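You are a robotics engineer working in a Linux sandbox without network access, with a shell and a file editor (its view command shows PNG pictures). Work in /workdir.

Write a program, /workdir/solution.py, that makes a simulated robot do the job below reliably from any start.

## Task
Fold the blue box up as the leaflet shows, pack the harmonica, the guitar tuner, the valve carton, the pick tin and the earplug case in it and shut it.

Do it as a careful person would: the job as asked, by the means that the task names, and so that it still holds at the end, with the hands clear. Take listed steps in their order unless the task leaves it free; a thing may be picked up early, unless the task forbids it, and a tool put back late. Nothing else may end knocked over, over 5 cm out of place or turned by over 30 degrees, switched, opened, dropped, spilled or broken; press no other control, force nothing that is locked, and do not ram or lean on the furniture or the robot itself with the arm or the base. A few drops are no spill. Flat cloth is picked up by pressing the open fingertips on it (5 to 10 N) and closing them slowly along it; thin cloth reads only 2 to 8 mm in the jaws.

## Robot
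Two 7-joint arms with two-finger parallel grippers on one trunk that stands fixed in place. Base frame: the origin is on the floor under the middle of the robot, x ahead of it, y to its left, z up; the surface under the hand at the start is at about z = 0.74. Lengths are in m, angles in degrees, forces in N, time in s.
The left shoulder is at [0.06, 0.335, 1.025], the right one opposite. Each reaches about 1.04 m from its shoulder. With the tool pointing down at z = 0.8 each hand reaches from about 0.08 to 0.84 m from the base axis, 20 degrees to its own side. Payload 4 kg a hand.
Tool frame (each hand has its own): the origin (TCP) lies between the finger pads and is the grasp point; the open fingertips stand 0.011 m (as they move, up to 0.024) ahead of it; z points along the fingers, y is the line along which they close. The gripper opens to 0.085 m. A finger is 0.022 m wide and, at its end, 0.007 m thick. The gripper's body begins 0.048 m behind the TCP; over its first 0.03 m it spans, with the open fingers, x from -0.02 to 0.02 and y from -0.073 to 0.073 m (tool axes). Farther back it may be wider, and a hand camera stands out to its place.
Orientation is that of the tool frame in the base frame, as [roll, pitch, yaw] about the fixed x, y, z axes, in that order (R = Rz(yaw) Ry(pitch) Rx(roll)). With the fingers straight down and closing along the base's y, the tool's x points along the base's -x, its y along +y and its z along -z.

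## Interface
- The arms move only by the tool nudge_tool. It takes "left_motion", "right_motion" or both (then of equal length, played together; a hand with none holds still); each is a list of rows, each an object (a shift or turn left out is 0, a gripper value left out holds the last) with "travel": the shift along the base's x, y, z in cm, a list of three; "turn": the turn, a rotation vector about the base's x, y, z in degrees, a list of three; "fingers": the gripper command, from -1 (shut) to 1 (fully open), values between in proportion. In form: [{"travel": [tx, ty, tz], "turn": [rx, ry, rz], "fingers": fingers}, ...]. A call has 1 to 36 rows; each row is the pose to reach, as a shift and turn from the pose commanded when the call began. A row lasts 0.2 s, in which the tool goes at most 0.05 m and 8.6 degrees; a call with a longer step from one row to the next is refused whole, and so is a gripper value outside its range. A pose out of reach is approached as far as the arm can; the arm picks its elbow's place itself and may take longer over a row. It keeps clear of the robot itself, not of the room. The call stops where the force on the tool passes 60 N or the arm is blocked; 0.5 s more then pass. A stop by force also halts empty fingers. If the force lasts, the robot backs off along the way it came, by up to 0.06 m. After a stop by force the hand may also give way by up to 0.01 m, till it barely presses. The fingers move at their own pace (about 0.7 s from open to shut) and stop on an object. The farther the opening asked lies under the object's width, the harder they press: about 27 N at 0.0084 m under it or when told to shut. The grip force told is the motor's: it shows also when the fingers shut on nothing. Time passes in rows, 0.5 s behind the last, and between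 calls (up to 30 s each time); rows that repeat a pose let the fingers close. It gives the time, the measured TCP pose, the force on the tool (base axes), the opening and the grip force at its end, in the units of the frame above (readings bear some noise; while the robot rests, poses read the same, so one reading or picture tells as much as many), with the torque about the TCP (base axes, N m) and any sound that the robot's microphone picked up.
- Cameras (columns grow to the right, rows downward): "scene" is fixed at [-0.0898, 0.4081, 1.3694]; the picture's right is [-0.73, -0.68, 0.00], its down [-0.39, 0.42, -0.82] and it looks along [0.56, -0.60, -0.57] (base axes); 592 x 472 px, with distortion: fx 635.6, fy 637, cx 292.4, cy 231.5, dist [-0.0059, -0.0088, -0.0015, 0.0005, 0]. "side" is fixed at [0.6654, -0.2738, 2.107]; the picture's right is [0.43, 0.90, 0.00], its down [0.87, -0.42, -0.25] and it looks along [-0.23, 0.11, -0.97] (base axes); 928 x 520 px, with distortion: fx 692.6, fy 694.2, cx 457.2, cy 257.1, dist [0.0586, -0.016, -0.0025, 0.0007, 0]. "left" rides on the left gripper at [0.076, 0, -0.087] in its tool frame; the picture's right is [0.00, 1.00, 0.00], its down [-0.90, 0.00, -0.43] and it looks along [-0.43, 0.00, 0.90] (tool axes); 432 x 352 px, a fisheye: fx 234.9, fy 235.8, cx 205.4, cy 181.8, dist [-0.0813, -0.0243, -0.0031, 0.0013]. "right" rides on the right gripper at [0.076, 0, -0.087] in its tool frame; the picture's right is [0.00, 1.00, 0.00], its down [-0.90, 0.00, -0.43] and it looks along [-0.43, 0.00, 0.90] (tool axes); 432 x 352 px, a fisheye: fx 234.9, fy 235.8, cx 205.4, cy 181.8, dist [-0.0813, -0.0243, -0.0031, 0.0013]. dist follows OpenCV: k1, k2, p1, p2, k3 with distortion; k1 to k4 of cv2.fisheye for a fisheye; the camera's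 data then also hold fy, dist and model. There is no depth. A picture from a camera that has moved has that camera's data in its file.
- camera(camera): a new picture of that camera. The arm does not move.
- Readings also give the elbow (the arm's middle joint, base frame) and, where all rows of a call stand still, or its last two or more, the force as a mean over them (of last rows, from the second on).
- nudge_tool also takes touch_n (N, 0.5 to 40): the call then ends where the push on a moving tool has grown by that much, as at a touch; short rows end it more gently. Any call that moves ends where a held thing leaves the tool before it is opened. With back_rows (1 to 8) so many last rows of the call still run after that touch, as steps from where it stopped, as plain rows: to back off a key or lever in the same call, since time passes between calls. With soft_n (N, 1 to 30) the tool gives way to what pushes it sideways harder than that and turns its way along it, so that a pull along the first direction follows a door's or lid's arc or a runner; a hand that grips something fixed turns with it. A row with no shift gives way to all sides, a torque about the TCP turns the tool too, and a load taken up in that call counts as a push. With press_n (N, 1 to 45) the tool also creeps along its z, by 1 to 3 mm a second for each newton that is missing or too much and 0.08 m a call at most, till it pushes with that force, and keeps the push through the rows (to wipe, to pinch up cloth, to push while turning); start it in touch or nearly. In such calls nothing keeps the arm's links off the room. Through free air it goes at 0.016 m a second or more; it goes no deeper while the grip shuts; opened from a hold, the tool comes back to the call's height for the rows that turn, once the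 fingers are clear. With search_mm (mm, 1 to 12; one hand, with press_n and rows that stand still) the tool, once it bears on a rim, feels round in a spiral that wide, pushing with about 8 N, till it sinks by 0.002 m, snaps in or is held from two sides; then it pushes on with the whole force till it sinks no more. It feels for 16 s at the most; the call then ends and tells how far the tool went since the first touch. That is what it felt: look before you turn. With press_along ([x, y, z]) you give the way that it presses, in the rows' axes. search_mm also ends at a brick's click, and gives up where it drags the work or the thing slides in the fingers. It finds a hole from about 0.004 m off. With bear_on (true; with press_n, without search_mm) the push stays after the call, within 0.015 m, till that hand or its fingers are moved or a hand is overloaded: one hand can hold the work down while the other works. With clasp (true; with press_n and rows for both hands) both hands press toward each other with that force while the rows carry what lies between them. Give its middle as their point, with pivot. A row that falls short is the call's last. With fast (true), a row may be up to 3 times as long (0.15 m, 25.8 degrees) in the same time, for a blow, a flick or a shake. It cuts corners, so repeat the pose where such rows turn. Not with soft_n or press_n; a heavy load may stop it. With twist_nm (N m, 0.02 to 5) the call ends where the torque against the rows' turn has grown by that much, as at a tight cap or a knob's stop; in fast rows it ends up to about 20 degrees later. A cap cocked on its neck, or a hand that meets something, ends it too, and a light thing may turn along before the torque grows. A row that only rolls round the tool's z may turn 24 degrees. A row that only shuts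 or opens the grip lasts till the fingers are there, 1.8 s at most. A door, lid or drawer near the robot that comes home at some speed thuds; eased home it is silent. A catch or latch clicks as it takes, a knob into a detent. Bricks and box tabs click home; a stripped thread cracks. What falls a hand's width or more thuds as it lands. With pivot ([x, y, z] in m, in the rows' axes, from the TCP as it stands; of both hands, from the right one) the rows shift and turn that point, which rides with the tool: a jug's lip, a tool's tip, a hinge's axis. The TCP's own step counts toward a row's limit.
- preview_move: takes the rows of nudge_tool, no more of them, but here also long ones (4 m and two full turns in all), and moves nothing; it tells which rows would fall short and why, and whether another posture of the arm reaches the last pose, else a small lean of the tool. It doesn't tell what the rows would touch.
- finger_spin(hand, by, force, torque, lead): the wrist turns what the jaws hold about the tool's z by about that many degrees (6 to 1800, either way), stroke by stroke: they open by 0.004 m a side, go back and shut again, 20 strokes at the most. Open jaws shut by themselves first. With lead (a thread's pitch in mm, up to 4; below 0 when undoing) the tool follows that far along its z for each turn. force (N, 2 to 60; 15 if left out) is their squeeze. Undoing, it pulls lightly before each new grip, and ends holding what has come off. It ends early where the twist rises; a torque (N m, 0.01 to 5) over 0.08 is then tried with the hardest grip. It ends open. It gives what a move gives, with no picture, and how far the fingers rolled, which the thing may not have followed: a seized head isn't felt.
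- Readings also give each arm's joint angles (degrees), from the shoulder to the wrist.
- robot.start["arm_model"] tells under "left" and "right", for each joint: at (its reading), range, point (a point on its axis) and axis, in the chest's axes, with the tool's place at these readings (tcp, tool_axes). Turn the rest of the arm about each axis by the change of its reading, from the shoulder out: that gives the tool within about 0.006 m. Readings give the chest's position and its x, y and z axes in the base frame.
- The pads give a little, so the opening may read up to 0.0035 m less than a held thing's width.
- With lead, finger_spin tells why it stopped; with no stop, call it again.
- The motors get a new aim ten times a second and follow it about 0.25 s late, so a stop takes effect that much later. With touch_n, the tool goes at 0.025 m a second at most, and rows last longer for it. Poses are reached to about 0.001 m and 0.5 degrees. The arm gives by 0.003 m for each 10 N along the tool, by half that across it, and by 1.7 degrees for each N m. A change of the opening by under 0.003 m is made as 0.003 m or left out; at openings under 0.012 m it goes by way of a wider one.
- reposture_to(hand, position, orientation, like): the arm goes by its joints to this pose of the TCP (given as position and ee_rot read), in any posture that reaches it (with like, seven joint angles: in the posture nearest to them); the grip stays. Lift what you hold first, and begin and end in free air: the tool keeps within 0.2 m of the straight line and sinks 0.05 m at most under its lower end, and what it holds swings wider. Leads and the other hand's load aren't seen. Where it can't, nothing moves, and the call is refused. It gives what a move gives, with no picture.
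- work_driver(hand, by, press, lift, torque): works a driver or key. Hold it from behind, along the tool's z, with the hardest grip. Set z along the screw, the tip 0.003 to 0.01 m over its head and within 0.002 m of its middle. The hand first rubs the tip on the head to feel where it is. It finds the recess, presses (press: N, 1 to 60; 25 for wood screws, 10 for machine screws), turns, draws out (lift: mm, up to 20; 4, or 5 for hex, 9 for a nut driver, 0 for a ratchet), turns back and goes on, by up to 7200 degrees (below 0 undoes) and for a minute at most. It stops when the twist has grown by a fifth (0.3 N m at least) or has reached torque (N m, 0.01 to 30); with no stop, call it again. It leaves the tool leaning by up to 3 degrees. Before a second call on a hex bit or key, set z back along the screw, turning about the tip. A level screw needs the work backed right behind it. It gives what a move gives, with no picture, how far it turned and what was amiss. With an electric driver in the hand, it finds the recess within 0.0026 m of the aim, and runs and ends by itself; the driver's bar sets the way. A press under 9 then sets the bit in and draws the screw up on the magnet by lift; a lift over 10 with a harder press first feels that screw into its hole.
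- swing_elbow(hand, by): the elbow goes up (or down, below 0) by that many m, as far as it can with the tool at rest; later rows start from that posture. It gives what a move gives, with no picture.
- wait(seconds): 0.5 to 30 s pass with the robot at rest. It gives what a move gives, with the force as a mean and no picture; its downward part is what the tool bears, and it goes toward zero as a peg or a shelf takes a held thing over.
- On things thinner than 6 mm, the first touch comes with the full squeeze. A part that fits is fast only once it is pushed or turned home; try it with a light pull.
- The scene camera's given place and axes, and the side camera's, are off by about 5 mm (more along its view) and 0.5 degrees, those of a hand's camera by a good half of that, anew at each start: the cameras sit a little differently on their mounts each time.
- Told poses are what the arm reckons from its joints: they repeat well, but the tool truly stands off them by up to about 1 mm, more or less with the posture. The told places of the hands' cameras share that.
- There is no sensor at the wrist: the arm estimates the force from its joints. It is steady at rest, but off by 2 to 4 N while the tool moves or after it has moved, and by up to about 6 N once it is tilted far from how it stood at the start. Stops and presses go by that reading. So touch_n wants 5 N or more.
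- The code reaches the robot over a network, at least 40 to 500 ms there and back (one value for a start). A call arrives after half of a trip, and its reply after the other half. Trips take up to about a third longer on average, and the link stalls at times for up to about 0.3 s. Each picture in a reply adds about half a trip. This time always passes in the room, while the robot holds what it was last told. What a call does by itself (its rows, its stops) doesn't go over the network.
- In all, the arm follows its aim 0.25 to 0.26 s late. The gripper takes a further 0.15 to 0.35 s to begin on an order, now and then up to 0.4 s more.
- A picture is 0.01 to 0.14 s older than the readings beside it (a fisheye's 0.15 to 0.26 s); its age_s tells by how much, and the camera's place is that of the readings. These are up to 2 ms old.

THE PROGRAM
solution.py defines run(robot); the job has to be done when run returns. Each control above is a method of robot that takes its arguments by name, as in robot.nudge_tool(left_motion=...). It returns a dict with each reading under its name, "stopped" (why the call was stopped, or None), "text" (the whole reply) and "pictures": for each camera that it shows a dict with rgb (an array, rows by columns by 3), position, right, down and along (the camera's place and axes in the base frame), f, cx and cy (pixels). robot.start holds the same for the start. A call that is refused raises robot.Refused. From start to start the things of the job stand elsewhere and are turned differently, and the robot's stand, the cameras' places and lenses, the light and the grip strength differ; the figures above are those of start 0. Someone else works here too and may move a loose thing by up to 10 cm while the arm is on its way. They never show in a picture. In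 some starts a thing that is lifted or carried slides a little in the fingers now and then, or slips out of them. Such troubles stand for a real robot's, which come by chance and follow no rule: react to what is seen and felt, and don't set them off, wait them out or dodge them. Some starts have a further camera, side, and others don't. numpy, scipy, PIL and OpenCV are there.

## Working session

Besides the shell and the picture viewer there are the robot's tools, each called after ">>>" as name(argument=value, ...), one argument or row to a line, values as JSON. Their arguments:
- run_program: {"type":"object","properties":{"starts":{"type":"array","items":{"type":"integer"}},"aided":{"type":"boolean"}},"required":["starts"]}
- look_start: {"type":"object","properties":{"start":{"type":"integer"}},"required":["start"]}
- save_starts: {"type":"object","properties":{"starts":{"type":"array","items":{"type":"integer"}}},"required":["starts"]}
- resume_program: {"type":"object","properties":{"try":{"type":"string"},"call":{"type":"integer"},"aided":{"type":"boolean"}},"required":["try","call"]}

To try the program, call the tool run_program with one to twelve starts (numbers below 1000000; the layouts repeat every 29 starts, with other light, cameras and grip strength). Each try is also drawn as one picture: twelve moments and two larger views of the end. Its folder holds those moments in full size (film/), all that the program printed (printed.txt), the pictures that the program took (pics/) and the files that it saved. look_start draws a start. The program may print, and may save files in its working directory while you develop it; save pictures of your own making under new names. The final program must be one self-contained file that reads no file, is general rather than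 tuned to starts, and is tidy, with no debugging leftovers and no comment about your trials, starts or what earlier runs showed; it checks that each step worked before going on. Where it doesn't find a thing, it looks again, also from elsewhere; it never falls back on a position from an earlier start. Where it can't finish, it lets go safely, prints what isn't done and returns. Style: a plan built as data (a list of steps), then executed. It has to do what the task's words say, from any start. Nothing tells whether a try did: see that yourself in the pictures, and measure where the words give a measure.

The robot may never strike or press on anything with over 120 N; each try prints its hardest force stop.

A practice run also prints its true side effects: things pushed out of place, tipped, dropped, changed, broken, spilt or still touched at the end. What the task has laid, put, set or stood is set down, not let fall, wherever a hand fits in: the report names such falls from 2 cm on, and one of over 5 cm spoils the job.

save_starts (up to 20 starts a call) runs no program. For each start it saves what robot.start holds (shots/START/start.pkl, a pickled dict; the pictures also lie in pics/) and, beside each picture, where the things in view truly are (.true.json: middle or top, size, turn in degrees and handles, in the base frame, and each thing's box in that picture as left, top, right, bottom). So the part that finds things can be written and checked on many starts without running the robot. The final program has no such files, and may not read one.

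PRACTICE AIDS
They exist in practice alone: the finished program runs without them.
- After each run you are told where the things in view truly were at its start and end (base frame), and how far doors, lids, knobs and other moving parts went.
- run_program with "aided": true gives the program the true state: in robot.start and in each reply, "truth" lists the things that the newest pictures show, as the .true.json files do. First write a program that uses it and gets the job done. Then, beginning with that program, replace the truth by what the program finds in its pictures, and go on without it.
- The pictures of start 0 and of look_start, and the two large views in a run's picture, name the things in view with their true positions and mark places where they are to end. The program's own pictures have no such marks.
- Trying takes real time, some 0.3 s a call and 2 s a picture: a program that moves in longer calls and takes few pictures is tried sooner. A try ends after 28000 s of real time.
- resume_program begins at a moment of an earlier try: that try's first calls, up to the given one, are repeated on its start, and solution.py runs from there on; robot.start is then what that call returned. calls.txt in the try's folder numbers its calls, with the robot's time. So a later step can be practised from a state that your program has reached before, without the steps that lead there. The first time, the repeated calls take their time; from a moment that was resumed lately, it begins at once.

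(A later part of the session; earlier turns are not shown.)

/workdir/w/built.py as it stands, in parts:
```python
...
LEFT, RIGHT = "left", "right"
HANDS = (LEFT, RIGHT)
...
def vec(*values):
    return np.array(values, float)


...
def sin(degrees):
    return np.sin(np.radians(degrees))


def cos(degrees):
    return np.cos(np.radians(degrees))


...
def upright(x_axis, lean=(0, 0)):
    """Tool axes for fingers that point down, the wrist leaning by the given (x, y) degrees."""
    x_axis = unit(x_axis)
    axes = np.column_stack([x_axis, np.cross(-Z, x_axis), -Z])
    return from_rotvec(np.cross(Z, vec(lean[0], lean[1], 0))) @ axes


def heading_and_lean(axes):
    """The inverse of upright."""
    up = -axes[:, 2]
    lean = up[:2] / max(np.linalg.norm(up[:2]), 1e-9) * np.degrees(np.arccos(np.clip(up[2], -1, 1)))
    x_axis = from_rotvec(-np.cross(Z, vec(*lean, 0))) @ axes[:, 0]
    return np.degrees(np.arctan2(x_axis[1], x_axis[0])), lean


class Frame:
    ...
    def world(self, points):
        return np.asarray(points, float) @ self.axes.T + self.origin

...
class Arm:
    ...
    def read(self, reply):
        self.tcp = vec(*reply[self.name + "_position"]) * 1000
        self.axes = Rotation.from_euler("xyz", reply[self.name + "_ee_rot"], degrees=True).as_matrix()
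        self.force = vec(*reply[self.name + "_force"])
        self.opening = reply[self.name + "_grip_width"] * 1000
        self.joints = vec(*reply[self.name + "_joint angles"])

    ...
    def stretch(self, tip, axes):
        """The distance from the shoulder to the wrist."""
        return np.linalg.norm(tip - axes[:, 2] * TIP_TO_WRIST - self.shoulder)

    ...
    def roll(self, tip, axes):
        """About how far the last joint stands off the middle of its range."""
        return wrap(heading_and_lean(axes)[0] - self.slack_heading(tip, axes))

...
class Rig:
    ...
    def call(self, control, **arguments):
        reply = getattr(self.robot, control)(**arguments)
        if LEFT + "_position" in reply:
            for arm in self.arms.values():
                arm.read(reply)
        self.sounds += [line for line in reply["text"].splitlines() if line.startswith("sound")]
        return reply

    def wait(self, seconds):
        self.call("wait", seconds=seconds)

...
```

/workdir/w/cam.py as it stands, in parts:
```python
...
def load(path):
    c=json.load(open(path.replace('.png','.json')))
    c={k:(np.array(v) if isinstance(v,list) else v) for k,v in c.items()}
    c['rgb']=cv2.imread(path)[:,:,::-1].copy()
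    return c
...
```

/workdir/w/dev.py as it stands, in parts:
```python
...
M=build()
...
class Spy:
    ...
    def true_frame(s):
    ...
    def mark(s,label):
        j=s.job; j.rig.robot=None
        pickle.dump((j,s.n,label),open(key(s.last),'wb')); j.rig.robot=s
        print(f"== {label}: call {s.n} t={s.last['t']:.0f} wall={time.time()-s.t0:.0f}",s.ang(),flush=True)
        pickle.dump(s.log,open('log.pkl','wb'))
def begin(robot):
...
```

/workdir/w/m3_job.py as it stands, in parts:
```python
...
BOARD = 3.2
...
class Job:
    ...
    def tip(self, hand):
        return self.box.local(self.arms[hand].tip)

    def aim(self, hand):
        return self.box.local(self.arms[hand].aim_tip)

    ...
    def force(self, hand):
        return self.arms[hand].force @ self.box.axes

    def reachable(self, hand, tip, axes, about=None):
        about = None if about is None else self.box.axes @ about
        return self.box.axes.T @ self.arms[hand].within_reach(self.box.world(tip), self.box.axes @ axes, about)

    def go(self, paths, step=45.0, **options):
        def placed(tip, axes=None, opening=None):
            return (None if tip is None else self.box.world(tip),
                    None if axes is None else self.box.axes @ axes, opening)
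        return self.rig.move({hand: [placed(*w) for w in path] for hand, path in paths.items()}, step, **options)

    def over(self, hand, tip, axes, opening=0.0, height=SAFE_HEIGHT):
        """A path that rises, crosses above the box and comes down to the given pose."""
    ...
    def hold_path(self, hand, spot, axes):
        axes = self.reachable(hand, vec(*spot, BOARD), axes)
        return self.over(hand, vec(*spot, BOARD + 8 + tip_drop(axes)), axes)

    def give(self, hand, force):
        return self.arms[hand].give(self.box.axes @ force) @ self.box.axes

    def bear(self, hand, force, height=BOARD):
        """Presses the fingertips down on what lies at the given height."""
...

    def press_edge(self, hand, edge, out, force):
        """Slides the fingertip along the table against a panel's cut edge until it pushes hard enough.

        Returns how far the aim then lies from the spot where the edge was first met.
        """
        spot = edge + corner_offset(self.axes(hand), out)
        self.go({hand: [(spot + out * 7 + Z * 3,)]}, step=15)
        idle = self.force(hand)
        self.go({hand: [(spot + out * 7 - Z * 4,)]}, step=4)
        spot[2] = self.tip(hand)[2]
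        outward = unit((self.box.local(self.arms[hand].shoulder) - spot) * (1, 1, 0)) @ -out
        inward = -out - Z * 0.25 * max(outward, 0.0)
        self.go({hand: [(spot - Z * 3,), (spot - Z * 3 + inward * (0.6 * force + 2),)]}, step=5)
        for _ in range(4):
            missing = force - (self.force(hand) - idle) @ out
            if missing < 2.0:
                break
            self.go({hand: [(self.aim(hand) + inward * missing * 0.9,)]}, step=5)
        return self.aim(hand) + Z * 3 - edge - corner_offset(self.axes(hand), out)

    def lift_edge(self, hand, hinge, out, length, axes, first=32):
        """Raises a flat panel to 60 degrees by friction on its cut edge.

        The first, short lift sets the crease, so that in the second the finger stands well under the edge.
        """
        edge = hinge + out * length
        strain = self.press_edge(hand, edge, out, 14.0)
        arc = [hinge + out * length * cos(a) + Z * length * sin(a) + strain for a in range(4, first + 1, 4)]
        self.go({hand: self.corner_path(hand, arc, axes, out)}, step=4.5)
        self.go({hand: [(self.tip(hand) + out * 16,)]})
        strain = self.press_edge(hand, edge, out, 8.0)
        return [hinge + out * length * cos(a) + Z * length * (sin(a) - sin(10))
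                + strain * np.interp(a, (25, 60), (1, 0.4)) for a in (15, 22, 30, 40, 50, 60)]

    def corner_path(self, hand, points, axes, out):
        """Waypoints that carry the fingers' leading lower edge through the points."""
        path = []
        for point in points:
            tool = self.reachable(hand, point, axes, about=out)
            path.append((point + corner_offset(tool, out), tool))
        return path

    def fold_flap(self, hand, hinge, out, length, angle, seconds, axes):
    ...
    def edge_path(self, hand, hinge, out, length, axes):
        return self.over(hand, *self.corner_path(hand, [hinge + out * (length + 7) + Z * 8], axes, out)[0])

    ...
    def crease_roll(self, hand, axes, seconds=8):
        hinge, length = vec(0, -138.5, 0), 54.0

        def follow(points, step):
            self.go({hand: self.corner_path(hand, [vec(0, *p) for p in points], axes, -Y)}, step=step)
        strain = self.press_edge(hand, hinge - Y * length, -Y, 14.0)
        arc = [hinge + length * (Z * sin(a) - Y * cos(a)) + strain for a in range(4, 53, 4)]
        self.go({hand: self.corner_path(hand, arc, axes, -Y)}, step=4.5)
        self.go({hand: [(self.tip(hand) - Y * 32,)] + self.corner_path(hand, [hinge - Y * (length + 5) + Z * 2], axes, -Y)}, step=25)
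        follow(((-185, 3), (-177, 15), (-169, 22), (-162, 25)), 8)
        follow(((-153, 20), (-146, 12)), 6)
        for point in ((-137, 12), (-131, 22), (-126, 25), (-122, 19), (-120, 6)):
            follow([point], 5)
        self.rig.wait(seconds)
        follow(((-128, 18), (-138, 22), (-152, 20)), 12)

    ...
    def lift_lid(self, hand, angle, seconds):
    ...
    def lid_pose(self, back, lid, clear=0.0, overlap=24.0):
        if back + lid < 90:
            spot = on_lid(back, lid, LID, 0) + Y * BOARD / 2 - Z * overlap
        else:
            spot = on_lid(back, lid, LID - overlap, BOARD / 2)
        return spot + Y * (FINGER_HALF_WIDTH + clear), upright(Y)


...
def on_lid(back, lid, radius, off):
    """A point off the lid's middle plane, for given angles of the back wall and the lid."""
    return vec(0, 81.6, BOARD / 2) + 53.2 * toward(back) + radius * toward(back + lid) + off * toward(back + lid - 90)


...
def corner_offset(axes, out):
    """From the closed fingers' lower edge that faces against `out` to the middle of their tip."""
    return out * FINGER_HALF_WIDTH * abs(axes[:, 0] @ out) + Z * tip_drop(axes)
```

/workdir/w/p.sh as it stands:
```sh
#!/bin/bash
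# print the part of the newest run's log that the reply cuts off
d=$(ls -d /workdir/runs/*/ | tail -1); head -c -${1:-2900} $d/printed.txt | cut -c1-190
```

>>> resume_program(
  try="033_start1",
  call=267,
  aided=true,
)

```text
start 1: the program ran to its end; ended at 724 s after 10 calls; force stops 0; side effects: spares box lid is still touched; spares box front is still touched; picture: runs/034_start1/film.png
truly, at the start (base frame, m): blue box middle [0.434, -0.176, 0.741], turned -176.0 degrees; harmonica middle [0.406, 0.305, 0.749], turned 7.0 degrees; blue box inside top [0.434, -0.178, 0.743], turned -176.0 degrees; guitar tuner middle [0.484, 0.14, 0.748], turned -130.0 degrees; valve carton middle [0.27, 0.057, 0.752], turned -149.0 degrees; pick tin middle [0.391, 0.123, 0.749], turned -12.0 degrees; earplug case middle [0.267, 0.257, 0.749], turned -154.0 degrees; orange t-shirt middle [0.615, 0.445, 0.778], its own corners (two of the hem, then the upper outer ends) [[0.603, 0.426, 0.745], [0.612, 0.477, 0.746], [0.585, 0.533, 0.745], [0.676, 0.395, 0.745]], the middle of its top edge [0.608, 0.47, 0.813], 18% lying open; card tray middle [0.615, 0.455, 0.762], turned -90.0 degrees; blue box front wall middle [0.426, -0.068, 0.741], turned to -0.0 degrees (shut 90.0, open 0.0); blue box wall top middle [0.424, -0.038, 0.741], turned to -0.0 degrees (shut 90.0, open 0.0); folded orange t-shirt middle [0.363, 0.49, 0.771], turned -89.0 degrees; blue box inner wall middle [0.422, -0.009, 0.741], turned to -0.0 degrees (shut 90.0, open 0.0); blue box left front ear middle [0.549, -0.06, 0.741], turned to -0.0 degrees (shut 90.0, open 0.0); blue box left side middle [0.557, -0.167, 0.741], turned to 0.0 degrees (shut 90.0, open 0.0);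 folded orange t-shirt middle [0.373, 0.495, 0.75], turned -91.0 degrees
truly, at the end (base frame, m): blue box middle [0.447, -0.182, 0.741], turned -178.0 degrees; harmonica middle [0.406, 0.305, 0.749], turned 7.0 degrees; blue box inside top [0.447, -0.184, 0.743], turned -178.0 degrees; guitar tuner middle [0.484, 0.14, 0.748], turned -130.0 degrees; valve carton middle [0.27, 0.057, 0.752], turned -149.0 degrees; pick tin middle [0.391, 0.123, 0.749], turned -12.0 degrees; earplug case middle [0.267, 0.257, 0.749], turned -154.0 degrees; blue box wall top middle [0.444, -0.104, 0.795], turned to 90.0 degrees (shut 90.0, open 0.0); blue box lid flap middle [0.445, -0.117, 0.79], turned to 102.6 degrees (shut 90.0, open 0.0); blue box front wall middle [0.444, -0.101, 0.768], turned to 89.5 degrees (shut 90.0, open 0.0); blue box inner wall middle [0.444, -0.108, 0.768], turned to 89.2 degrees (shut 90.0, open 0.0); blue box lid middle [0.447, -0.19, 0.803], turned to 86.3 degrees (shut 90.0, open 0.0); blue box left front ear middle [0.511, -0.101, 0.768], turned to 89.6 degrees (shut 90.0, open 0.0); blue box right lid wing middle [0.358, -0.188, 0.783], turned to 97.7 degrees (shut 90.0, open 0.0); blue box left lid wing middle [0.537, -0.181, 0.783], turned to 96.3 degrees (shut 90.0, open 0.0); blue box right side middle [0.351, -0.186, 0.768], turned to 89.6 degrees (shut 90.0, open 0.0)
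truly, parts that move: blue box front wall turns from 90 (shut) to 0 (open) degrees: -0 at the start, -0 to 89.5 on the way, 89.5 at the end; blue box wall top turns from 90 (shut) to 0 (open) degrees: -0 at the start, -0 to 90.4 on the way, 90 at the end; blue box inner wall turns from 90 (shut) to 0 (open) degrees: -0 at the start, -0 to 89.2 on the way, 89.2 at the end; blue box left front ear turns from 90 (shut) to 0 (open) degrees: -0 at the start, -0 to 89.6 on the way, 89.6 at the end; blue box left side turns from 90 (shut) to 0 (open) degrees: 0 at the start, 0 to 89.6 on the way, 89.6 at the end; blue box lid flap turns from 90 (shut) to 0 (open) degrees: 98 at the start, 98 to 102.6 on the way, 102.6 at the end; blue box lid turns from 90 (shut) to 0 (open) degrees: 0.2 at the start, 0 to 92.5 on the way, 86.3 at the end; blue box left back ear turns from 90 (shut) to 0 (open) degrees: 87.8 at the start, 87.8 to 87.8 on the way, 87.8 at the end
resumed after down
{'blue box wall top': 90.1, 'blue box front wall': 89.5, 'blue box lid flap': 98.0, 'blue box inner wall': 89.1, 'blue box lid': 88.8, 'blue box left front ear': 89.6, 'blue box left lid wing': 96.3, 'blue box right lid wing': 97.8, 'blue box left side': 89.2}
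269  R[  0.5 -37.   53.9] F[-1 -2  2] box[0.1 0.3]-0 llw=96 lid=90 lf=98 rlw=98
270  R[  0.7 -36.9  51.1] F[-1 -2  3] box[0.1 0.3]-0 llw=96 lid=92 lf=98 rlw=98
271  R[  0.5 -36.8  49.9] F[-1 -1  7] box[0.1 0.3]-0 llw=96 lid=92 lf=98 rlw=98
272  R[  0.5 -36.8  49.7] F[ 1 -1 12] box[0.1 0.3]-0 llw=96 lid=92 lf=98 rlw=98
273  R[  0.5 -36.9  49.5] F[ 3  0 19] box[0.1 0.3]-0 llw=96 lid=92 lf=98 rlw=98
274  box[0.1 0.3]-0 llw=96 lid=92 lf=102 rlw=98
{'blue box wall top': 90.0, 'blue box front wall': 89.5, 'blue box lid flap': 102.4, 'blue box inner wall': 89.2, 'blue box lid': 92.5, 'blue box left front ear': 89.6, 'blue box left lid wing': 96.3, 'blue box right lid wing': 97.7, 'blue box left side': 89.6}
276  R[  0.7 -35.9  70.2] F[-1 -4  2] box[0.1 0.3]-0 llw=96 lid=86 lf=103 rlw=98
{'blue box wall top': 90.0, 'blue box front wall': 89.5, 'blue box lid flap': 102.6, 'blue box inner wall': 89.2, 'blue box lid': 86.3, 'blue box left front ear': 89.6, 'blue box left lid wing': 96.3, 'blue box right lid wing': 97.7, 'blue box right side': 89.6}
[{'name': 'blue box lid flap', 'centre': [0.445, -0.117, 0.79], 'handles': [[0.445, -0.118, 0.775]], 'moves': 'turns', 'axis': [-1.0, -0.04, 0.0], 'pivot': [0.444, -0.115, 0.812], 'now': 102.6, 'shut_open': [90.0, 0.0]}, {'name': 'blue box lid', 'centre': [0.447, -0.19, 0.803], 'moves': 'turns', 'axis': [-1.0, -0.04, 0.0], 'pivot': [0.45, -0.266, 0.794], 'now': 86.3, 'shut_open': [90.0, 0.0]}]
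```

View /workdir/w/a.png

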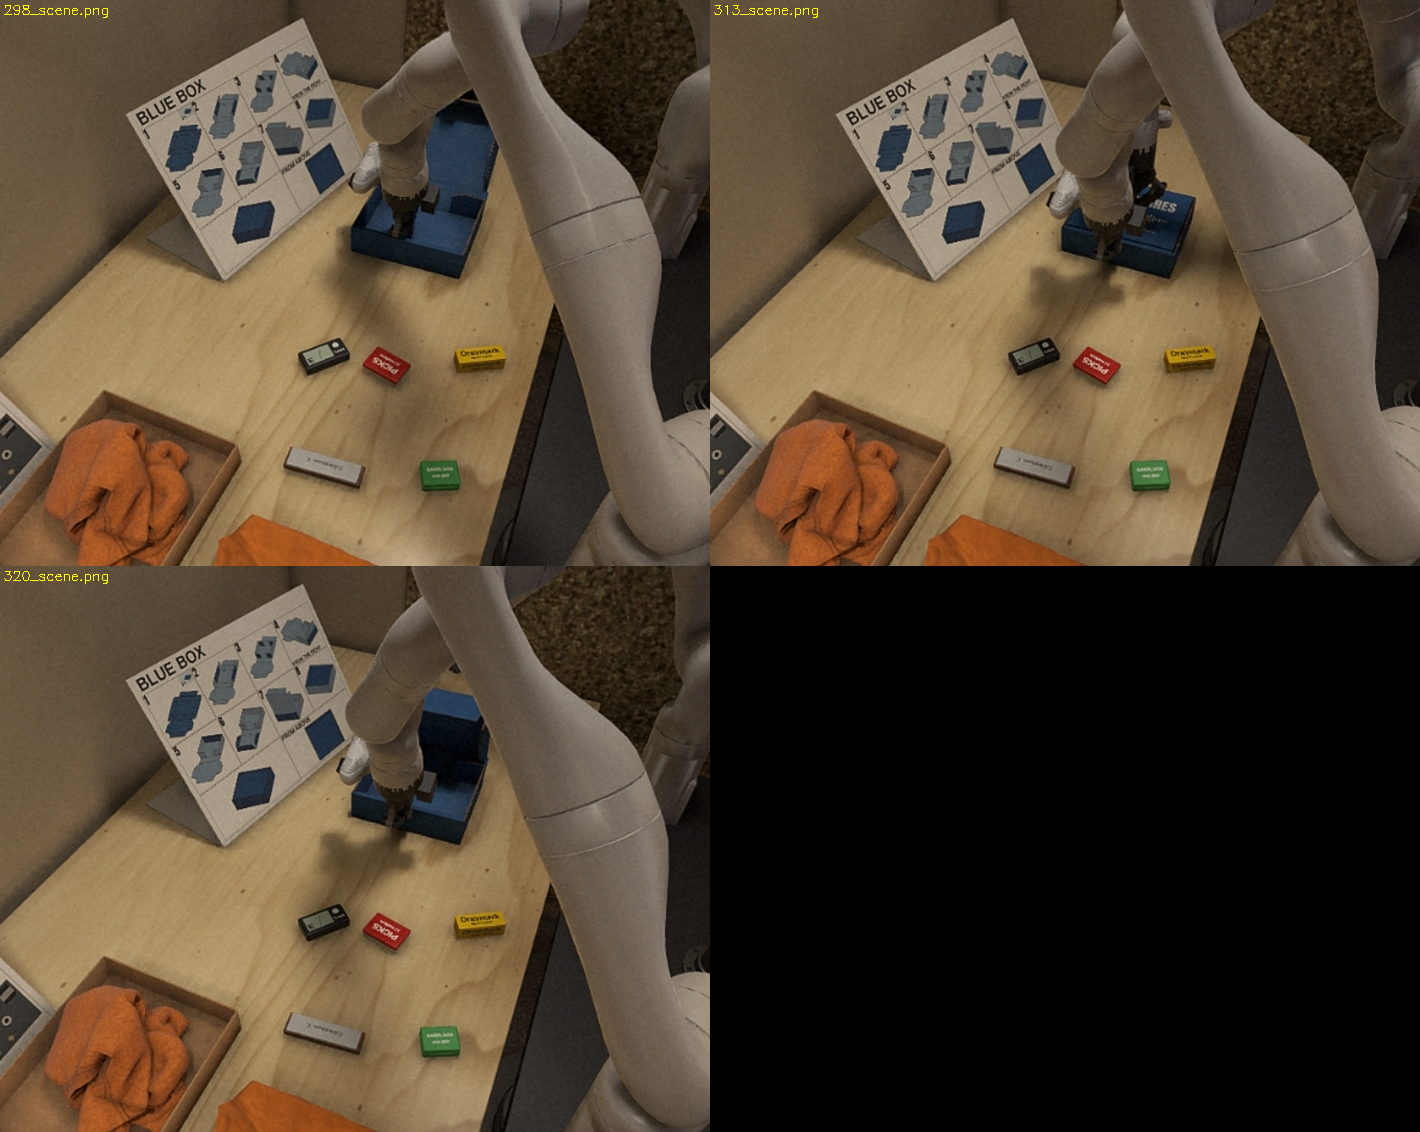

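```bash
cd /workdir; python3 - <<'E'
p='w/m3_job.py'; s=open(p).read()
old=s[s.index("    def press_edge"):s.index("    def corner_path")]
new='''    def press_edge(self, hand, edge, out, force):
        """Slides the fingertip along the table against a panel's cut edge until it pushes hard enough.

        Returns how far the aim then lies from the edge, and the force that the idle arm reads.
        """
        spot = edge + corner_offset(self.axes(hand), out)
        self.go({hand: [(spot + out * 7 + Z * 3,)]}, step=15)
        idle = self.force(hand)
        down, inward = -self.give(hand, Z * 7), -self.give(hand, out)
        self.go({hand: [(spot + out * 7 + down,), (spot + down,), (spot + down + inward * force - out * 2,)]}, step=4)
        for _ in range(4):
            missing = force - (self.force(hand) - idle) @ out
            if missing < 2.0:
                break
            self.go({hand: [(self.aim(hand) + (inward - out * 0.2) * missing,)]}, step=5)
        return self.aim(hand) - down - spot, idle

    def lift_edge(self, hand, hinge, out, length, axes, first=32):
        """Raises a flat panel to 60 degrees by friction on its cut edge.

        The first, short lift sets the crease, so that in the second the finger stands well under the edge.
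        """
        edge = hinge + out * length
        for _ in range(4):
            strain, idle = self.press_edge(hand, edge, out, 15.0)
            arc = [hinge + out * length * cos(a) + Z * length * sin(a) + strain for a in np.linspace(0, first, 5)[1:]]
            self.go({hand: self.corner_path(hand, arc, axes, out)}, step=9)
            lifted = (self.force(hand) - idle) @ out > 4.0
            self.go({hand: [(self.tip(hand) + out * 18,)]})
            if lifted:
                break
        strain, _ = self.press_edge(hand, edge, out, 8.0)
        return [hinge + out * length * cos(a) + Z * length * (sin(a) - sin(10))
                + strain * np.interp(a, (25, 60), (1, 0.4)) for a in (15, 22, 30, 40, 50, 60)]

'''
s=s.replace(old,new)
s=s.replace("strain = self.press_edge(hand, hinge - Y","strain, _ = self.press_edge(hand, hinge - Y")
s=s.replace('''

LID = ''','''
    def wing_poses(self, back, lid, wing, clear=0.0):
        paths = {}
        for hand, sx in ((LEFT, 1), (RIGHT, -1)):
            out = X * sx
            spot = on_lid(back, lid, 112, -30 * sin(wing)) + out * (92 + 30 * cos(wing) + BOARD / 2 + clear)
            axes = upright(out, (10 * sx, 0))
            paths[hand] = (spot + corner_offset(axes, out) * (1, 1, 0) - Z * 2, axes)
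        return paths


LID = ''')
open(p,'w').write(s)
E
cat > solution.py <<'E'
import sys; sys.path.insert(0,'/workdir/w')
from dev import *
globals().update({k:v for k,v in M.__dict__.items() if not k.startswith('__')})
def run(robot):
    s,j,label=begin(robot); s.skip=('ear','side','front wall','inner','wall top')
    def look(): s.camera(camera='side'); j.box=s.true_frame()
    look(); s.verbose=False
    j.go({RIGHT:[(vec(0,300,130),upright(Y))]})
    for hinge,out,hold,ang,sec,ax in ((vec(92,226,0),X,(-25,195),100,0.5,upright(-X,(2,0))),(vec(-92,226,0),-X,(25,195),100,0.5,upright(-X,(-2,0))),(vec(0,288,0),Y,(0,205),152,25,upright(Y,(0,2)))):
        s.verbose=False
        j.go({RIGHT:j.edge_path(RIGHT,hinge,out,45,ax)})
        j.go({LEFT:j.hold_path(LEFT,hold,upright(-X,(0,-28)))})
        j.bear(LEFT,40); s.verbose=True
        j.fold_flap(RIGHT,hinge,out,44.5,ang,sec,ax); 
        s.verbose=False
        j.go({LEFT:[(j.tip(LEFT)+Z*20,),(j.tip(LEFT)+vec(0,-60,110),)]})
        look(); s.mark('wing')
    j.go({LEFT:j.hold_path(LEFT,(-20,0),upright(-X,(0,-22)))}); j.bear(LEFT,20)
    j.lift_lid(RIGHT,48,8); look(); s.mark('lifted')
    j.go({RIGHT:[(vec(0,250,150),upright(Y),0)]})
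    j.rig.call('swing_elbow',hand=RIGHT,by=0.2)
    j.go({RIGHT:j.over(RIGHT,*j.lid_pose(12,0,10))})
    j.go({RIGHT:[j.lid_pose(12,0,-6)]},step=5)
    j.go({RIGHT:[j.lid_pose(*a) for a in ((18,15),(25,20),(40,20),(55,20),(70,19),(80,15),(90,12))]},step=10)
    j.rig.wait(10)
    j.go({RIGHT:[j.lid_pose(a,0,5) for a in (90,75,60,45,35)]},step=20); look(); s.mark('back')
    j.go({LEFT:[(j.tip(LEFT)+Z*10,),(vec(-10,-40,80),),(vec(0,-110,80),upright(-X,(0,-25))),(vec(0,-105,42),),(vec(0,-90.5,42),)]})
    j.go({RIGHT:[j.lid_pose(a,12) for a in (40,50,60,77,90)]+[j.lid_pose(90,a) for a in (20,30,42,50)]},step=15); s.verbose=True; j.rig.wait(15)
    j.go({RIGHT:[j.lid_pose(*a) for a in ((85,40),(70,32),(55,28),(45,20),(40,15))]},step=15)
    j.go({LEFT:[(vec(0,-110,42),),(vec(0,-110,120),)]}); look(); s.camera(camera='right'); s.camera(camera='scene'); s.mark('dry')
E
```

```text
(no output)
```

>>> resume_program(
  try="027_start1",
  call=136,
  aided=true,
)

```text
start 1: the program ran to its end; ended at 540 s after 89 calls; force stops 0; side effects: none; picture: runs/035_start1/film.png
truly, at the start (base frame, m): blue box middle [0.434, -0.176, 0.741], turned -176.0 degrees; harmonica middle [0.406, 0.305, 0.749], turned 7.0 degrees; blue box inside top [0.434, -0.178, 0.743], turned -176.0 degrees; guitar tuner middle [0.484, 0.14, 0.748], turned -130.0 degrees; valve carton middle [0.27, 0.057, 0.752], turned -149.0 degrees; pick tin middle [0.391, 0.123, 0.749], turned -12.0 degrees; earplug case middle [0.267, 0.257, 0.749], turned -154.0 degrees; orange t-shirt middle [0.615, 0.445, 0.778], its own corners (two of the hem, then the upper outer ends) [[0.603, 0.426, 0.745], [0.612, 0.477, 0.746], [0.585, 0.533, 0.745], [0.676, 0.395, 0.745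]], the middle of its top edge [0.608, 0.47, 0.813], 18% lying open; card tray middle [0.615, 0.455, 0.762], turned -90.0 degrees; blue box front wall middle [0.426, -0.068, 0.741], turned to -0.0 degrees (shut 90.0, open 0.0); blue box wall top middle [0.424, -0.038, 0.741], turned to -0.0 degrees (shut 90.0, open 0.0); folded orange t-shirt middle [0.363, 0.49, 0.771], turned -89.0 degrees; blue box inner wall middle [0.422, -0.009, 0.741], turned to -0.0 degrees (shut 90.0, open 0.0); blue box left front ear middle [0.549, -0.06, 0.741], turned to -0.0 degrees (shut 90.0, open 0.0); blue box left side middle [0.557, -0.167, 0.741], turned to 0.0 degrees (shut 90.0, open 0.0); folded orange t-shirt middle [0.373, 0.495, 0.75], turned -91.0 degrees
truly, at the end (base frame, m): blue box middle [0.44, -0.175, 0.741], turned -176.0 degrees; harmonica middle [0.406, 0.305, 0.749], turned 7.0 degrees; blue box inside top [0.441, -0.177, 0.743], turned -176.0 degrees; guitar tuner middle [0.484, 0.14, 0.748], turned -130.0 degrees; valve carton middle [0.27, 0.057, 0.752], turned -149.0 degrees; pick tin middle [0.391, 0.123, 0.749], turned -12.0 degrees; earplug case middle [0.267, 0.257, 0.749], turned -154.0 degrees; blue box lid flap middle [0.45, -0.317, 0.932], turned to 91.1 degrees (shut 90.0, open 0.0); blue box lid middle [0.45, -0.316, 0.853], turned to 25.9 degrees (shut 90.0, open 0.0); blue box wall top middle [0.435, -0.097, 0.795], turned to 90.4 degrees (shut 90.0, open 0.0); blue box front wall middle [0.435, -0.093, 0.768], turned to 89.5 degrees (shut 90.0, open 0.0); blue box inner wall middle [0.435, -0.1, 0.768], turned to 88.8 degrees (shut 90.0, open 0.0); blue box left lid wing middle [0.556, -0.296, 0.861], turned to 44.3 degrees (shut 90.0, open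 0.0); blue box right lid wing middle [0.343, -0.31, 0.861], turned to 44.3 degrees (shut 90.0, open 0.0); blue box back wall middle [0.447, -0.275, 0.761], turned to 46.6 degrees (shut 90.0, open 0.0); blue box right side middle [0.344, -0.182, 0.768], turned to 89.2 degrees (shut 90.0, open 0.0)
truly, parts that move: blue box front wall turns from 90 (shut) to 0 (open) degrees: -0 at the start, -0 to 89.5 on the way, 89.5 at the end; blue box wall top turns from 90 (shut) to 0 (open) degrees: -0 at the start, -0 to 91.2 on the way, 90.4 at the end; blue box inner wall turns from 90 (shut) to 0 (open) degrees: -0 at the start, -0 to 88.8 on the way, 88.8 at the end; blue box left front ear turns from 90 (shut) to 0 (open) degrees: -0 at the start, -0 to -0 on the way, -0 at the end; blue box left side turns from 90 (shut) to 0 (open) degrees: 0 at the start, 0 to 89.5 on the way, 89.2 at the end; blue box right front ear turns from 90 (shut) to 0 (open) degrees: 89.6 at the start, 89.6 to 89.6 on the way, 89.6 at the end; blue box right side turns from 90 (shut) to 0 (open) degrees: 89.5 at the start, 89.2 to 89.5 on the way, 89.2 at the end; blue box right back ear turns from 90 (shut) to 0 (open) degrees: 88.8 at the start, 88.7 to 88.8 on the way, 88.7 at the end
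[ 0 -3 -5] box[2.5 1.4]-0 llw=8 rlw=46
170  R[-143.3  226.2   17.5] F[ 1 -2  0] box[2.5 1.4]-0 llw=8 rlw=46
171  R[-155.   226.3    3.7] F[ 1 -3  1] box[2.5 1.4]-0 llw=8 rlw=46
172  R[-142.8  225.7   -0.4] F[-6 -3 10] box[2.5 1.4]-0 llw=8 rlw=46
173  R[-142.5  225.8   -0.5] F[-15  -3   8] box[2.5 1.4]-0 llw=7 rlw=46
174  R[-131.2  227.1   21.9] F[-11   0   1] box[4.5 1.2]-0 llw=39 rlw=46
175  R[-149.1  226.2   21.7] F[ 0  0 -1] box[3.5 1.3]-0 llw=15 rlw=46
176  R[-154.5  225.5    4. ] F[ 2 -3  1] box[3.5 1.3]-0 llw=15 rlw=46
177  R[-144.2  225.5   -0.5] F[-5 -2  6] box[3.5 1.3]-0 llw=15 rlw=46
178  R[-123.9  226.    30.2] F[-4 -2 -2] box[3.5 1.3]-0 llw=53 rlw=46
179  R[-98.  225.8  36.1] F[-4 -3  2] box[3.5 1.3]-0 llw=89 rlw=46
180  box[3.5 1.3]-0 llw=90 rlw=46
181  R[-122.9  225.7   55.5] F[ 1  0 -1] box[3.5 1.3]-0 llw=47 rlw=46
== wing: call 183 t=403 wall=89 llw=47 rlw=46
187  R[  0.2 350.2   3.9] F[ 1 -2 -1] box[-0.3  0.4]0 llw=47 rlw=46
188  R[  0.3 342.6  -0.3] F[ 3 12  4] box[-0.4 -0.6]0 llw=47 rlw=46
189  R[  0.3 333.7  25.7] F[ 1 10  4] box[-0.5 -1.6]0 llw=47 lf=35 rlw=46
190  R[ -0.2 350.9  25.4] F[ 0 -2  2] box[-0.5 -1.6]0 llw=47 lf=12 rlw=46
191  R[  0.1 350.2   4.4] F[ 0 -1  0] box[-0.5 -1.6]0 llw=47 lf=12 rlw=46
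192  R[  0.1 340.7  -0.5] F[2 4 4] box[-0.5 -1.6]0 llw=47 lf=12 rlw=46
193  R[  0.2 340.6  -0.6] F[2 7 4] box[-0.5 -1.6]0 llw=47 lf=12 rlw=46
194  R[  0.5 319.1  30. ] F[ 0  0 -1] box[-0.5 -1.6]0 llw=47 lf=61 rlw=46
195  R[ -0.4 269.4  17.6] F[0 0 3] box[-0.5 -1.6]0 llw=47 lf=150 rlw=46
196  box[-0.5 -1.6]0 llw=47 lf=152 rlw=46
197  R[  0.2 318.4  55.3] F[ 0 -1 -1] box[-0.5 -1.6]0 llw=47 lf=91 rlw=46
== wing: call 199 t=454 wall=156 llw=47 lf=91 rlw=46
204  R[  0.1 204.5 169.1] F[ 0 -6 -4] w3.2 box[ 0.3 -0.7]0/tilt1 bw=39 lid=10 lf=89 the right wrist leant on something, up to 10 N
205  box[ 0.3 -0.7]0/tilt1 bw=39 lid=10 lf=89 the right wrist leant on something, up to 12 N
206  R[ -0.5 258.2 103.1] F[ 1 -6 -1] w2.7 box[ 0.3 -0.7]0 lid=2 lf=97 the left wrist leant on something, up to 11 N
== lifted: call 209 t=481 wall=191 bw=13 lf=91
211  box[0.2 0.4]0 bw=13 lf=91 right hand out of reach, approached as far as the arm can: row 1
== back: call 217 t=510 wall=237 bw=42 lf=91
220  box[0.7 1.3]0 llw=44 lid=49 lf=91 rlw=44
221  R[ -0.  223.3 136.7] F[ 0 -2  0] box[0.7 1.3]0 llw=44 lid=26 lf=91
222  L[  -0.7 -109.2  120.4] F[1 1 1] box[0.7 1.3]0 bw=47 llw=44 lid=26 lf=91 rlw=44
== dry: call 225 t=540 wall=308 bw=47 llw=44 lid=26 lf=91 rlw=44
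```

```bash
cd /workdir; w/p.sh 2300; cat > solution.py <<'E'
import sys; sys.path.insert(0,'/workdir/w')
from dev import *
globals().update({k:v for k,v in M.__dict__.items() if not k.startswith('__')})
def run(robot):
    s,j,label=begin(robot); s.skip=('ear','side','front wall','inner','wall top')
    def look(): s.camera(camera='side'); j.box=s.true_frame()
    def both(seq,step): 
        P=[j.wing_poses(*a) for a in seq]; return j.go({h:[p[h] for p in P] for h in HANDS},step=step)
    look(); s.verbose=False
    P=j.wing_poses(47,26,44,25)
    j.go({RIGHT:j.over(RIGHT,*P[RIGHT],height=225)})
    j.go({LEFT:j.over(LEFT,*P[LEFT],height=225)}); s.verbose=True
    both([(47,26,44,0),(47,26,60),(47,26,80),(47,26,96)],6); s.camera(camera='scene')
    both([(56,33,96),(65,40,96)],12); both([(74,46,96),(82,52,96)],12); both([(85,58,96),(87,62,96)],8); both([(87,70,96)],8)
    s.camera(camera='scene'); s.camera(camera='side'); s.mark('in')
    both([(87,70,90,6)],4); j.rig.wait(3)
    j.go({RIGHT:[(j.aim(RIGHT)+vec(-5,0,90),)],LEFT:[(j.aim(LEFT)+vec(5,0,90),),(vec(150,-150,150),)]})
    j.go({RIGHT:j.over(RIGHT,*j.lid_pose(88,62),height=140)})
    j.go({RIGHT:[j.lid_pose(89,a) for a in (68,74,80,86,90)]},step=5); j.rig.wait(20)
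    j.go({RIGHT:[(j.aim(RIGHT)+Z*70,)]},step=10); s.camera(camera='right'); s.camera(camera='side')
    for k in range(3): j.rig.wait(10)
    s.camera(camera='scene');s.mark('shut')
E
```

```text
resumed after roll
142  R[155.2 225.7   4. ] F[ 1 -2 -1] box[-0.  -0.4]-0 
143  R[145.9 225.9  -0.4] F[14 -1  6] box[-1.  -0.3]1 
144  R[144.3 226.3  -0.4] F[13 -1  2] box[-2.  -0.3]1 
145  R[142.6 226.9  -0.4] F[15  0  4] box[-3.  -0.2]1 
146  R[123.9 228.9  25.9] F[ 1 -2  0] box[-3.  -0.2]1 rlw=6
147  R[142.2 228.   26.3] F[ 1 -3 -3] box[-3.  -0.2]1 rlw=6
148  R[154.9 225.8   3.5] F[ 3 -2  0] box[-3.  -0.2]1 rlw=6
149  R[141.  227.   -0.3] F[ 8 -1  4] box[-3.  -0.2]1 rlw=6
150  R[139.8 226.8  -0.4] F[17 -2  4] box[-4.  -0.2]1 rlw=6
151  R[127.3 227.4  26. ] F[12 -5  3] box[-4.  -0.2]2 rlw=44
152  R[145.1 227.   26.7] F[-1 -2  1] box[-4.  -0.2]2 rlw=17
153  R[154.2 225.6   3.2] F[ 1 -4 -1] box[-4.  -0.2]2 rlw=17
154  R[142.5 226.3  -0.3] F[ 4 -4  4] box[-4.  -0.2]2 rlw=17
155  R[137.1 227.4  -0.2] F[ 4 -2  3] box[-4.  -0.2]2 rlw=17
156  R[137.1 227.4  -0.3] F[ 9 -2  4] box[-4.  -0.2]2 rlw=17
157  R[120.8 226.3  30.5] F[ 5 -2 -1] box[-4.  -0.2]2 rlw=55
158  R[ 97.2 225.7  34.2] F[ 3 -2  2] box[-4.  -0.2]2 rlw=88
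159  box[-4.  -0.2]2 rlw=88
160  R[122.9 225.5  55.3] F[ 2 -3  1] box[-4.  -0.2]2 rlw=46
== wing: call 162 t=367 wall=45 rlw=46
166  R[-154.6  225.3    4.2] F[ 0 -2  2] box[ 0.4 -0.4]-0 rlw=46
167  R[-146.6  226.1   -0.7] F[-13  -4   5] box[0.4 0.6]-0 rlw=46
168  R[-145.7  226.4   -0.3] F[-14  -4   5] box[1.4 0.5]-0 rlw=46
169  R[-125.5  226.3   17.5] F[ 0 -3 -5] box[2.5 1.4]-0 llw=8 rlw=46
170  R[-143.3  226.2   17.5] F[ 1 -2  0] box[2.5 1.4]-0 llw=8 rlw=46
171  R[-155.   226.3    3.7] F[ 1 -3  1] box[2.5 1.4]-0 llw=8 rlw=46
172  R[-142.8  225.7   
```

>>> resume_program(
  try="035_start1",
  call=225,
  aided=true,
)

```text
start 1: the program ran to its end; ended at 633 s after 24 calls; force stops 0; side effects: none; picture: runs/036_start1/film.png
truly, at the start (base frame, m): blue box middle [0.434, -0.176, 0.741], turned -176.0 degrees; harmonica middle [0.406, 0.305, 0.749], turned 7.0 degrees; blue box inside top [0.434, -0.178, 0.743], turned -176.0 degrees; guitar tuner middle [0.484, 0.14, 0.748], turned -130.0 degrees; valve carton middle [0.27, 0.057, 0.752], turned -149.0 degrees; pick tin middle [0.391, 0.123, 0.749], turned -12.0 degrees; earplug case middle [0.267, 0.257, 0.749], turned -154.0 degrees; orange t-shirt middle [0.615, 0.445, 0.778], its own corners (two of the hem, then the upper outer ends) [[0.603, 0.426, 0.745], [0.612, 0.477, 0.746], [0.585, 0.533, 0.745], [0.676, 0.395, 0.745]], the middle of its top edge [0.608, 0.47, 0.813], 18% lying open; card tray middle [0.615, 0.455, 0.762], turned -90.0 degrees; blue box front wall middle [0.426, -0.068, 0.741], turned to -0.0 degrees (shut 90.0, open 0.0); blue box wall top middle [0.424, -0.038, 0.741], turned to -0.0 degrees (shut 90.0, open 0.0); folded orange t-shirt middle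 [0.363, 0.49, 0.771], turned -89.0 degrees; blue box inner wall middle [0.422, -0.009, 0.741], turned to -0.0 degrees (shut 90.0, open 0.0); blue box left front ear middle [0.549, -0.06, 0.741], turned to -0.0 degrees (shut 90.0, open 0.0); blue box left side middle [0.557, -0.167, 0.741], turned to 0.0 degrees (shut 90.0, open 0.0); folded orange t-shirt middle [0.373, 0.495, 0.75], turned -91.0 degrees
truly, at the end (base frame, m): blue box middle [0.429, -0.167, 0.741], turned -175.0 degrees; harmonica middle [0.406, 0.305, 0.749], turned 7.0 degrees; blue box inside top [0.429, -0.169, 0.743], turned -175.0 degrees; guitar tuner middle [0.484, 0.14, 0.748], turned -130.0 degrees; valve carton middle [0.27, 0.057, 0.752], turned -149.0 degrees; pick tin middle [0.391, 0.123, 0.749], turned -12.0 degrees; earplug case middle [0.267, 0.257, 0.749], turned -154.0 degrees; blue box wall top middle [0.422, -0.089, 0.795], turned to 90.4 degrees (shut 90.0, open 0.0); blue box left side middle [0.525, -0.159, 0.768], turned to 89.2 degrees (shut 90.0, open 0.0); blue box left lid wing middle [0.545, -0.286, 0.861], turned to 44.6 degrees (shut 90.0, open 0.0); blue box lid middle [0.44, -0.308, 0.853], turned to 25.9 degrees (shut 90.0, open 0.0); blue box inner wall middle [0.422, -0.093, 0.768], turned to 88.8 degrees (shut 90.0, open 0.0); blue box lid flap middle [0.44, -0.309, 0.932], turned to 91.1 degrees (shut 90.0, open 0.0); blue box left back ear middle [0.502, -0.241, 0.768], turned to 87.7 degrees (shut 90.0, open 0.0); blue box front wall middle [0.422, -0.086, 0.768], turned to 89.5 degrees (shut 90.0, open 0.0); blue box back wall middle [0.437, -0.267, 0.761], turned to 46.7 degrees (shut 90.0, open 0.0)
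truly, parts that move: blue box front wall turns from 90 (shut) to 0 (open) degrees: -0 at the start, -0 to 89.5 on the way, 89.5 at the end; blue box wall top turns from 90 (shut) to 0 (open) degrees: -0 at the start, -0 to 91.2 on the way, 90.4 at the end; blue box inner wall turns from 90 (shut) to 0 (open) degrees: -0 at the start, -0 to 88.8 on the way, 88.8 at the end; blue box left front ear turns from 90 (shut) to 0 (open) degrees: -0 at the start, -0 to -0 on the way, -0 at the end; blue box left side turns from 90 (shut) to 0 (open) degrees: 0 at the start, 0 to 89.5 on the way, 89.2 at the end; blue box right front ear turns from 90 (shut) to 0 (open) degrees: 89.6 at the start, 89.6 to 89.6 on the way, 89.6 at the end; blue box right side turns from 90 (shut) to 0 (open) degrees: 89.5 at the start, 89.2 to 89.5 on the way, 89.2 at the end; blue box right back ear turns from 90 (shut) to 0 (open) degrees: 88.8 at the start, 88.7 to 89 on the way, 89 at the end
resumed after dry
228  L[122.5  87.  224.6] F[0 2 0] box[0. 0.]0 bw=47 llw=44 lid=26 lf=91 rlw=44 left hand out of reach, approached as far as the arm can: row 23 (row 23: the arm would meet the other arm; sh
229  L[123.1  98.  206.5] F[0 1 1] R[-126.7  130.8  151.6] F[ 1 -2 -1] box[ 4.9 -1.3]-1 bw=47 llw=44 lid=26 lf=91 rlw=44 left hand out of reach, approached as far as the arm can: row 5 (row 5: the arm would meet the other arm; shor
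231  L[104.1  84.8 163.1] F[0 2 0] R[-126.2   73.   149.4] F[ 0 -2 -1] box[10.4 -8.7]1 bw=47 llw=45 lid=26 lf=91 rlw=44 left hand out of reach, approached as far as the arm can: row 6 (row 6: the arm would meet the other arm; shor
232  L[102.5 -10.1 112.8] F[ 0  2 -1] R[-126.1   16.5  113.4] F[ 1 -1 -2] box[10.4 -8.7]1 llw=45 rlw=44
233  L[101.9 -27.   84.7] F[0 2 1] R[-126.6   -0.4   86. ] F[-1 -3  1] box[10.4 -8.7]1 llw=45
234  L[102.1 -30.1  69.2] F[1 3 0] R[-126.2   -3.1   70.2] F[-2 -4  0] box[10.4 -8.7]1 llw=45
== in: call 236 t=563 wall=39 llw=45
237  L[111.2 -30.1  69.5] F[1 1 0] R[-135.7   -3.7   69.9] F[ 2 -1 -1] box[10.4 -8.7]1 llw=45
238  box[10.4 -8.7]1 llw=45
239  L[ 150.6 -150.1  149.7] F[-1  1  0] R[-140.8   -3.5  160.2] F[-1 -3 -1] box[10.4 -8.7]1 llw=45 lf=91
240  R[-24.7  10.2 121.5] F[ 2 -2  1] box[10.4 -8.7]1 bw=47 llw=45 lid=26 lf=91
241  R[-24.8  -8.5  59.1] F[ 1 -1  0] box[10.4 -8.7]1 bw=47
242  box[10.4 -8.7]1 bw=47
243  R[-25.5  -8.3 130.2] F[ 1 -2 -1] box[10.4 -8.7]1 bw=47 llw=45 lid=26 lf=91
246  box[10.4 -8.7]1 bw=47 llw=45 lid=26 lf=91
247  box[10.4 -8.7]1 bw=47 llw=45 lid=26 lf=91
248  box[10.4 -8.7]1 bw=47 llw=45 lid=26 lf=91
== shut: call 249 t=633 wall=119 bw=47 llw=45 lid=26 lf=91
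```

```bash
cd /workdir; python3 - <<'E'
p='w/m3_job.py'; s=open(p).read()
old=s[s.index("    def wing_poses"):s.index("\n\nLID = ")]
new='''    def wing_poses(self, back, lid, wing, clear=0.0):
        paths = {}
        for hand, sx in ((LEFT, -1), (RIGHT, 1)):
            out = X * sx
            spot = on_lid(back, lid, 112, -30 * sin(wing)) + out * (92 + 30 * cos(wing) + BOARD / 2 + clear)
            axes = self.reachable(hand, spot, upright(-X if hand == LEFT else X, (8 * sx, -20 if hand == LEFT else 0)), about=X)
            paths[hand] = (spot + corner_offset(axes, out) * (1, 1, 0) - Z * 2, axes)
        return paths
'''
s=s.replace(old,new)
open(p,'w').write(s)
E
python3 - <<'E'
import sys; sys.path.insert(0,'/workdir/w')
from dev import *
import pickle,glob
f=[f for f in glob.glob('/workdir/w/states/540*')]; print(f)
j,n,l=pickle.load(open(f[0],'rb'))
for a in ((47,26,44,25),(47,26,96),(65,40,96),(87,70,96)):
    for h,(t,ax) in j.wing_poses(*a).items():
        A=j.arms[h]; w=j.box.world(t); W=j.box.axes@ax
        print(a,h,t,M.heading_and_lean(ax),round(A.roll(w,W)),round(A.stretch(w,W)))
E
```

```text
[]Traceback (most recent call last):
  File "<stdin>", line 5, in <module>
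IndexError: list index out of range
```

```bash
cd /workdir; cat > w/q.py <<'E'
import sys; sys.path.insert(0,'/workdir/w')
from dev import *
import pickle,glob
f=sorted(glob.glob('/workdir/w/states/539*')); print(f)
j,n,l=pickle.load(open(f[0],'rb'))
for a in ((47,26,44,25),(47,26,96),(65,40,96),(87,70,96)):
    for h,(t,ax) in j.wing_poses(*a).items():
        A=j.arms[h]; w=j.box.world(t); W=j.box.axes@ax
        print(a,h,t,M.heading_and_lean(ax),round(A.roll(w,W)),round(A.stretch(w,W)))
E
python3 w/q.py
```

```text
['/workdir/w/states/539.5_28.5_32.1_-9.2_8.4_23.4_24.3.pkl']
(47, 26, 44, 25) left [-151.1  130.7  151.7] (np.float64(178.44889027122332), array([ -8.5, -40.9])) 53 711
(47, 26, 44, 25) right [151.1 130.7 151.7] (np.float64(6.384546499749215e-16), array([ 8., -0.])) 161 275
(47, 26, 96) left [-101.4  122.1  154.3] (np.float64(179.28062198335178), array([ -8.2, -29.9])) 59 711
(47, 26, 96) right [101.4 122.1 154.3] (np.float64(6.384546499749215e-16), array([ 8., -0.])) 159 313
(65, 40, 96) left [-101.4   46.3  148.3] (np.float64(180.0), array([ -8., -20.])) 59 699
(65, 40, 96) right [101.4  46.3 148.3] (np.float64(6.384546499749215e-16), array([ 8., -0.])) 142 321
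(87, 70, 96) left [-101.4  -30.4   69. ] (np.float64(180.0), array([ -8., -20.])) 54 633
(87, 70, 96) right [101.4 -30.4  69. ] (np.float64(6.384546499749215e-16), array([ 8., -0.])) 128 313
```

```bash
cd /workdir; sed -i 's/upright(-X if hand == LEFT else X, (8 \* sx/upright(-X, (8 * sx/' w/m3_job.py
python3 - <<'E'
s=open('solution.py').read()
s=s.replace("j.go({RIGHT:[(j.aim(RIGHT)+vec(-5,0,90),)],LEFT:[(j.aim(LEFT)+vec(5,0,90),),(vec(150,-150,150),)]})","j.go({RIGHT:[(j.aim(RIGHT)+vec(5,0,90),)],LEFT:[(j.aim(LEFT)+vec(-5,0,90),),(vec(-100,-200,150),)]})")
s=s.replace("P=[j.wing_poses(*a) for a in seq]; return j.go({h:[p[h] for p in P] for h in HANDS},step=step)","P=[j.wing_poses(*a) for a in seq]; assert not j.go({h:[p[h] for p in P] for h in HANDS},step=step)")
s=s.replace("for k in range(3): j.rig.wait(10)","for k in range(2): j.rig.wait(10)")
open('solution.py','w').write(s)
E
```

```text
(no output)
```

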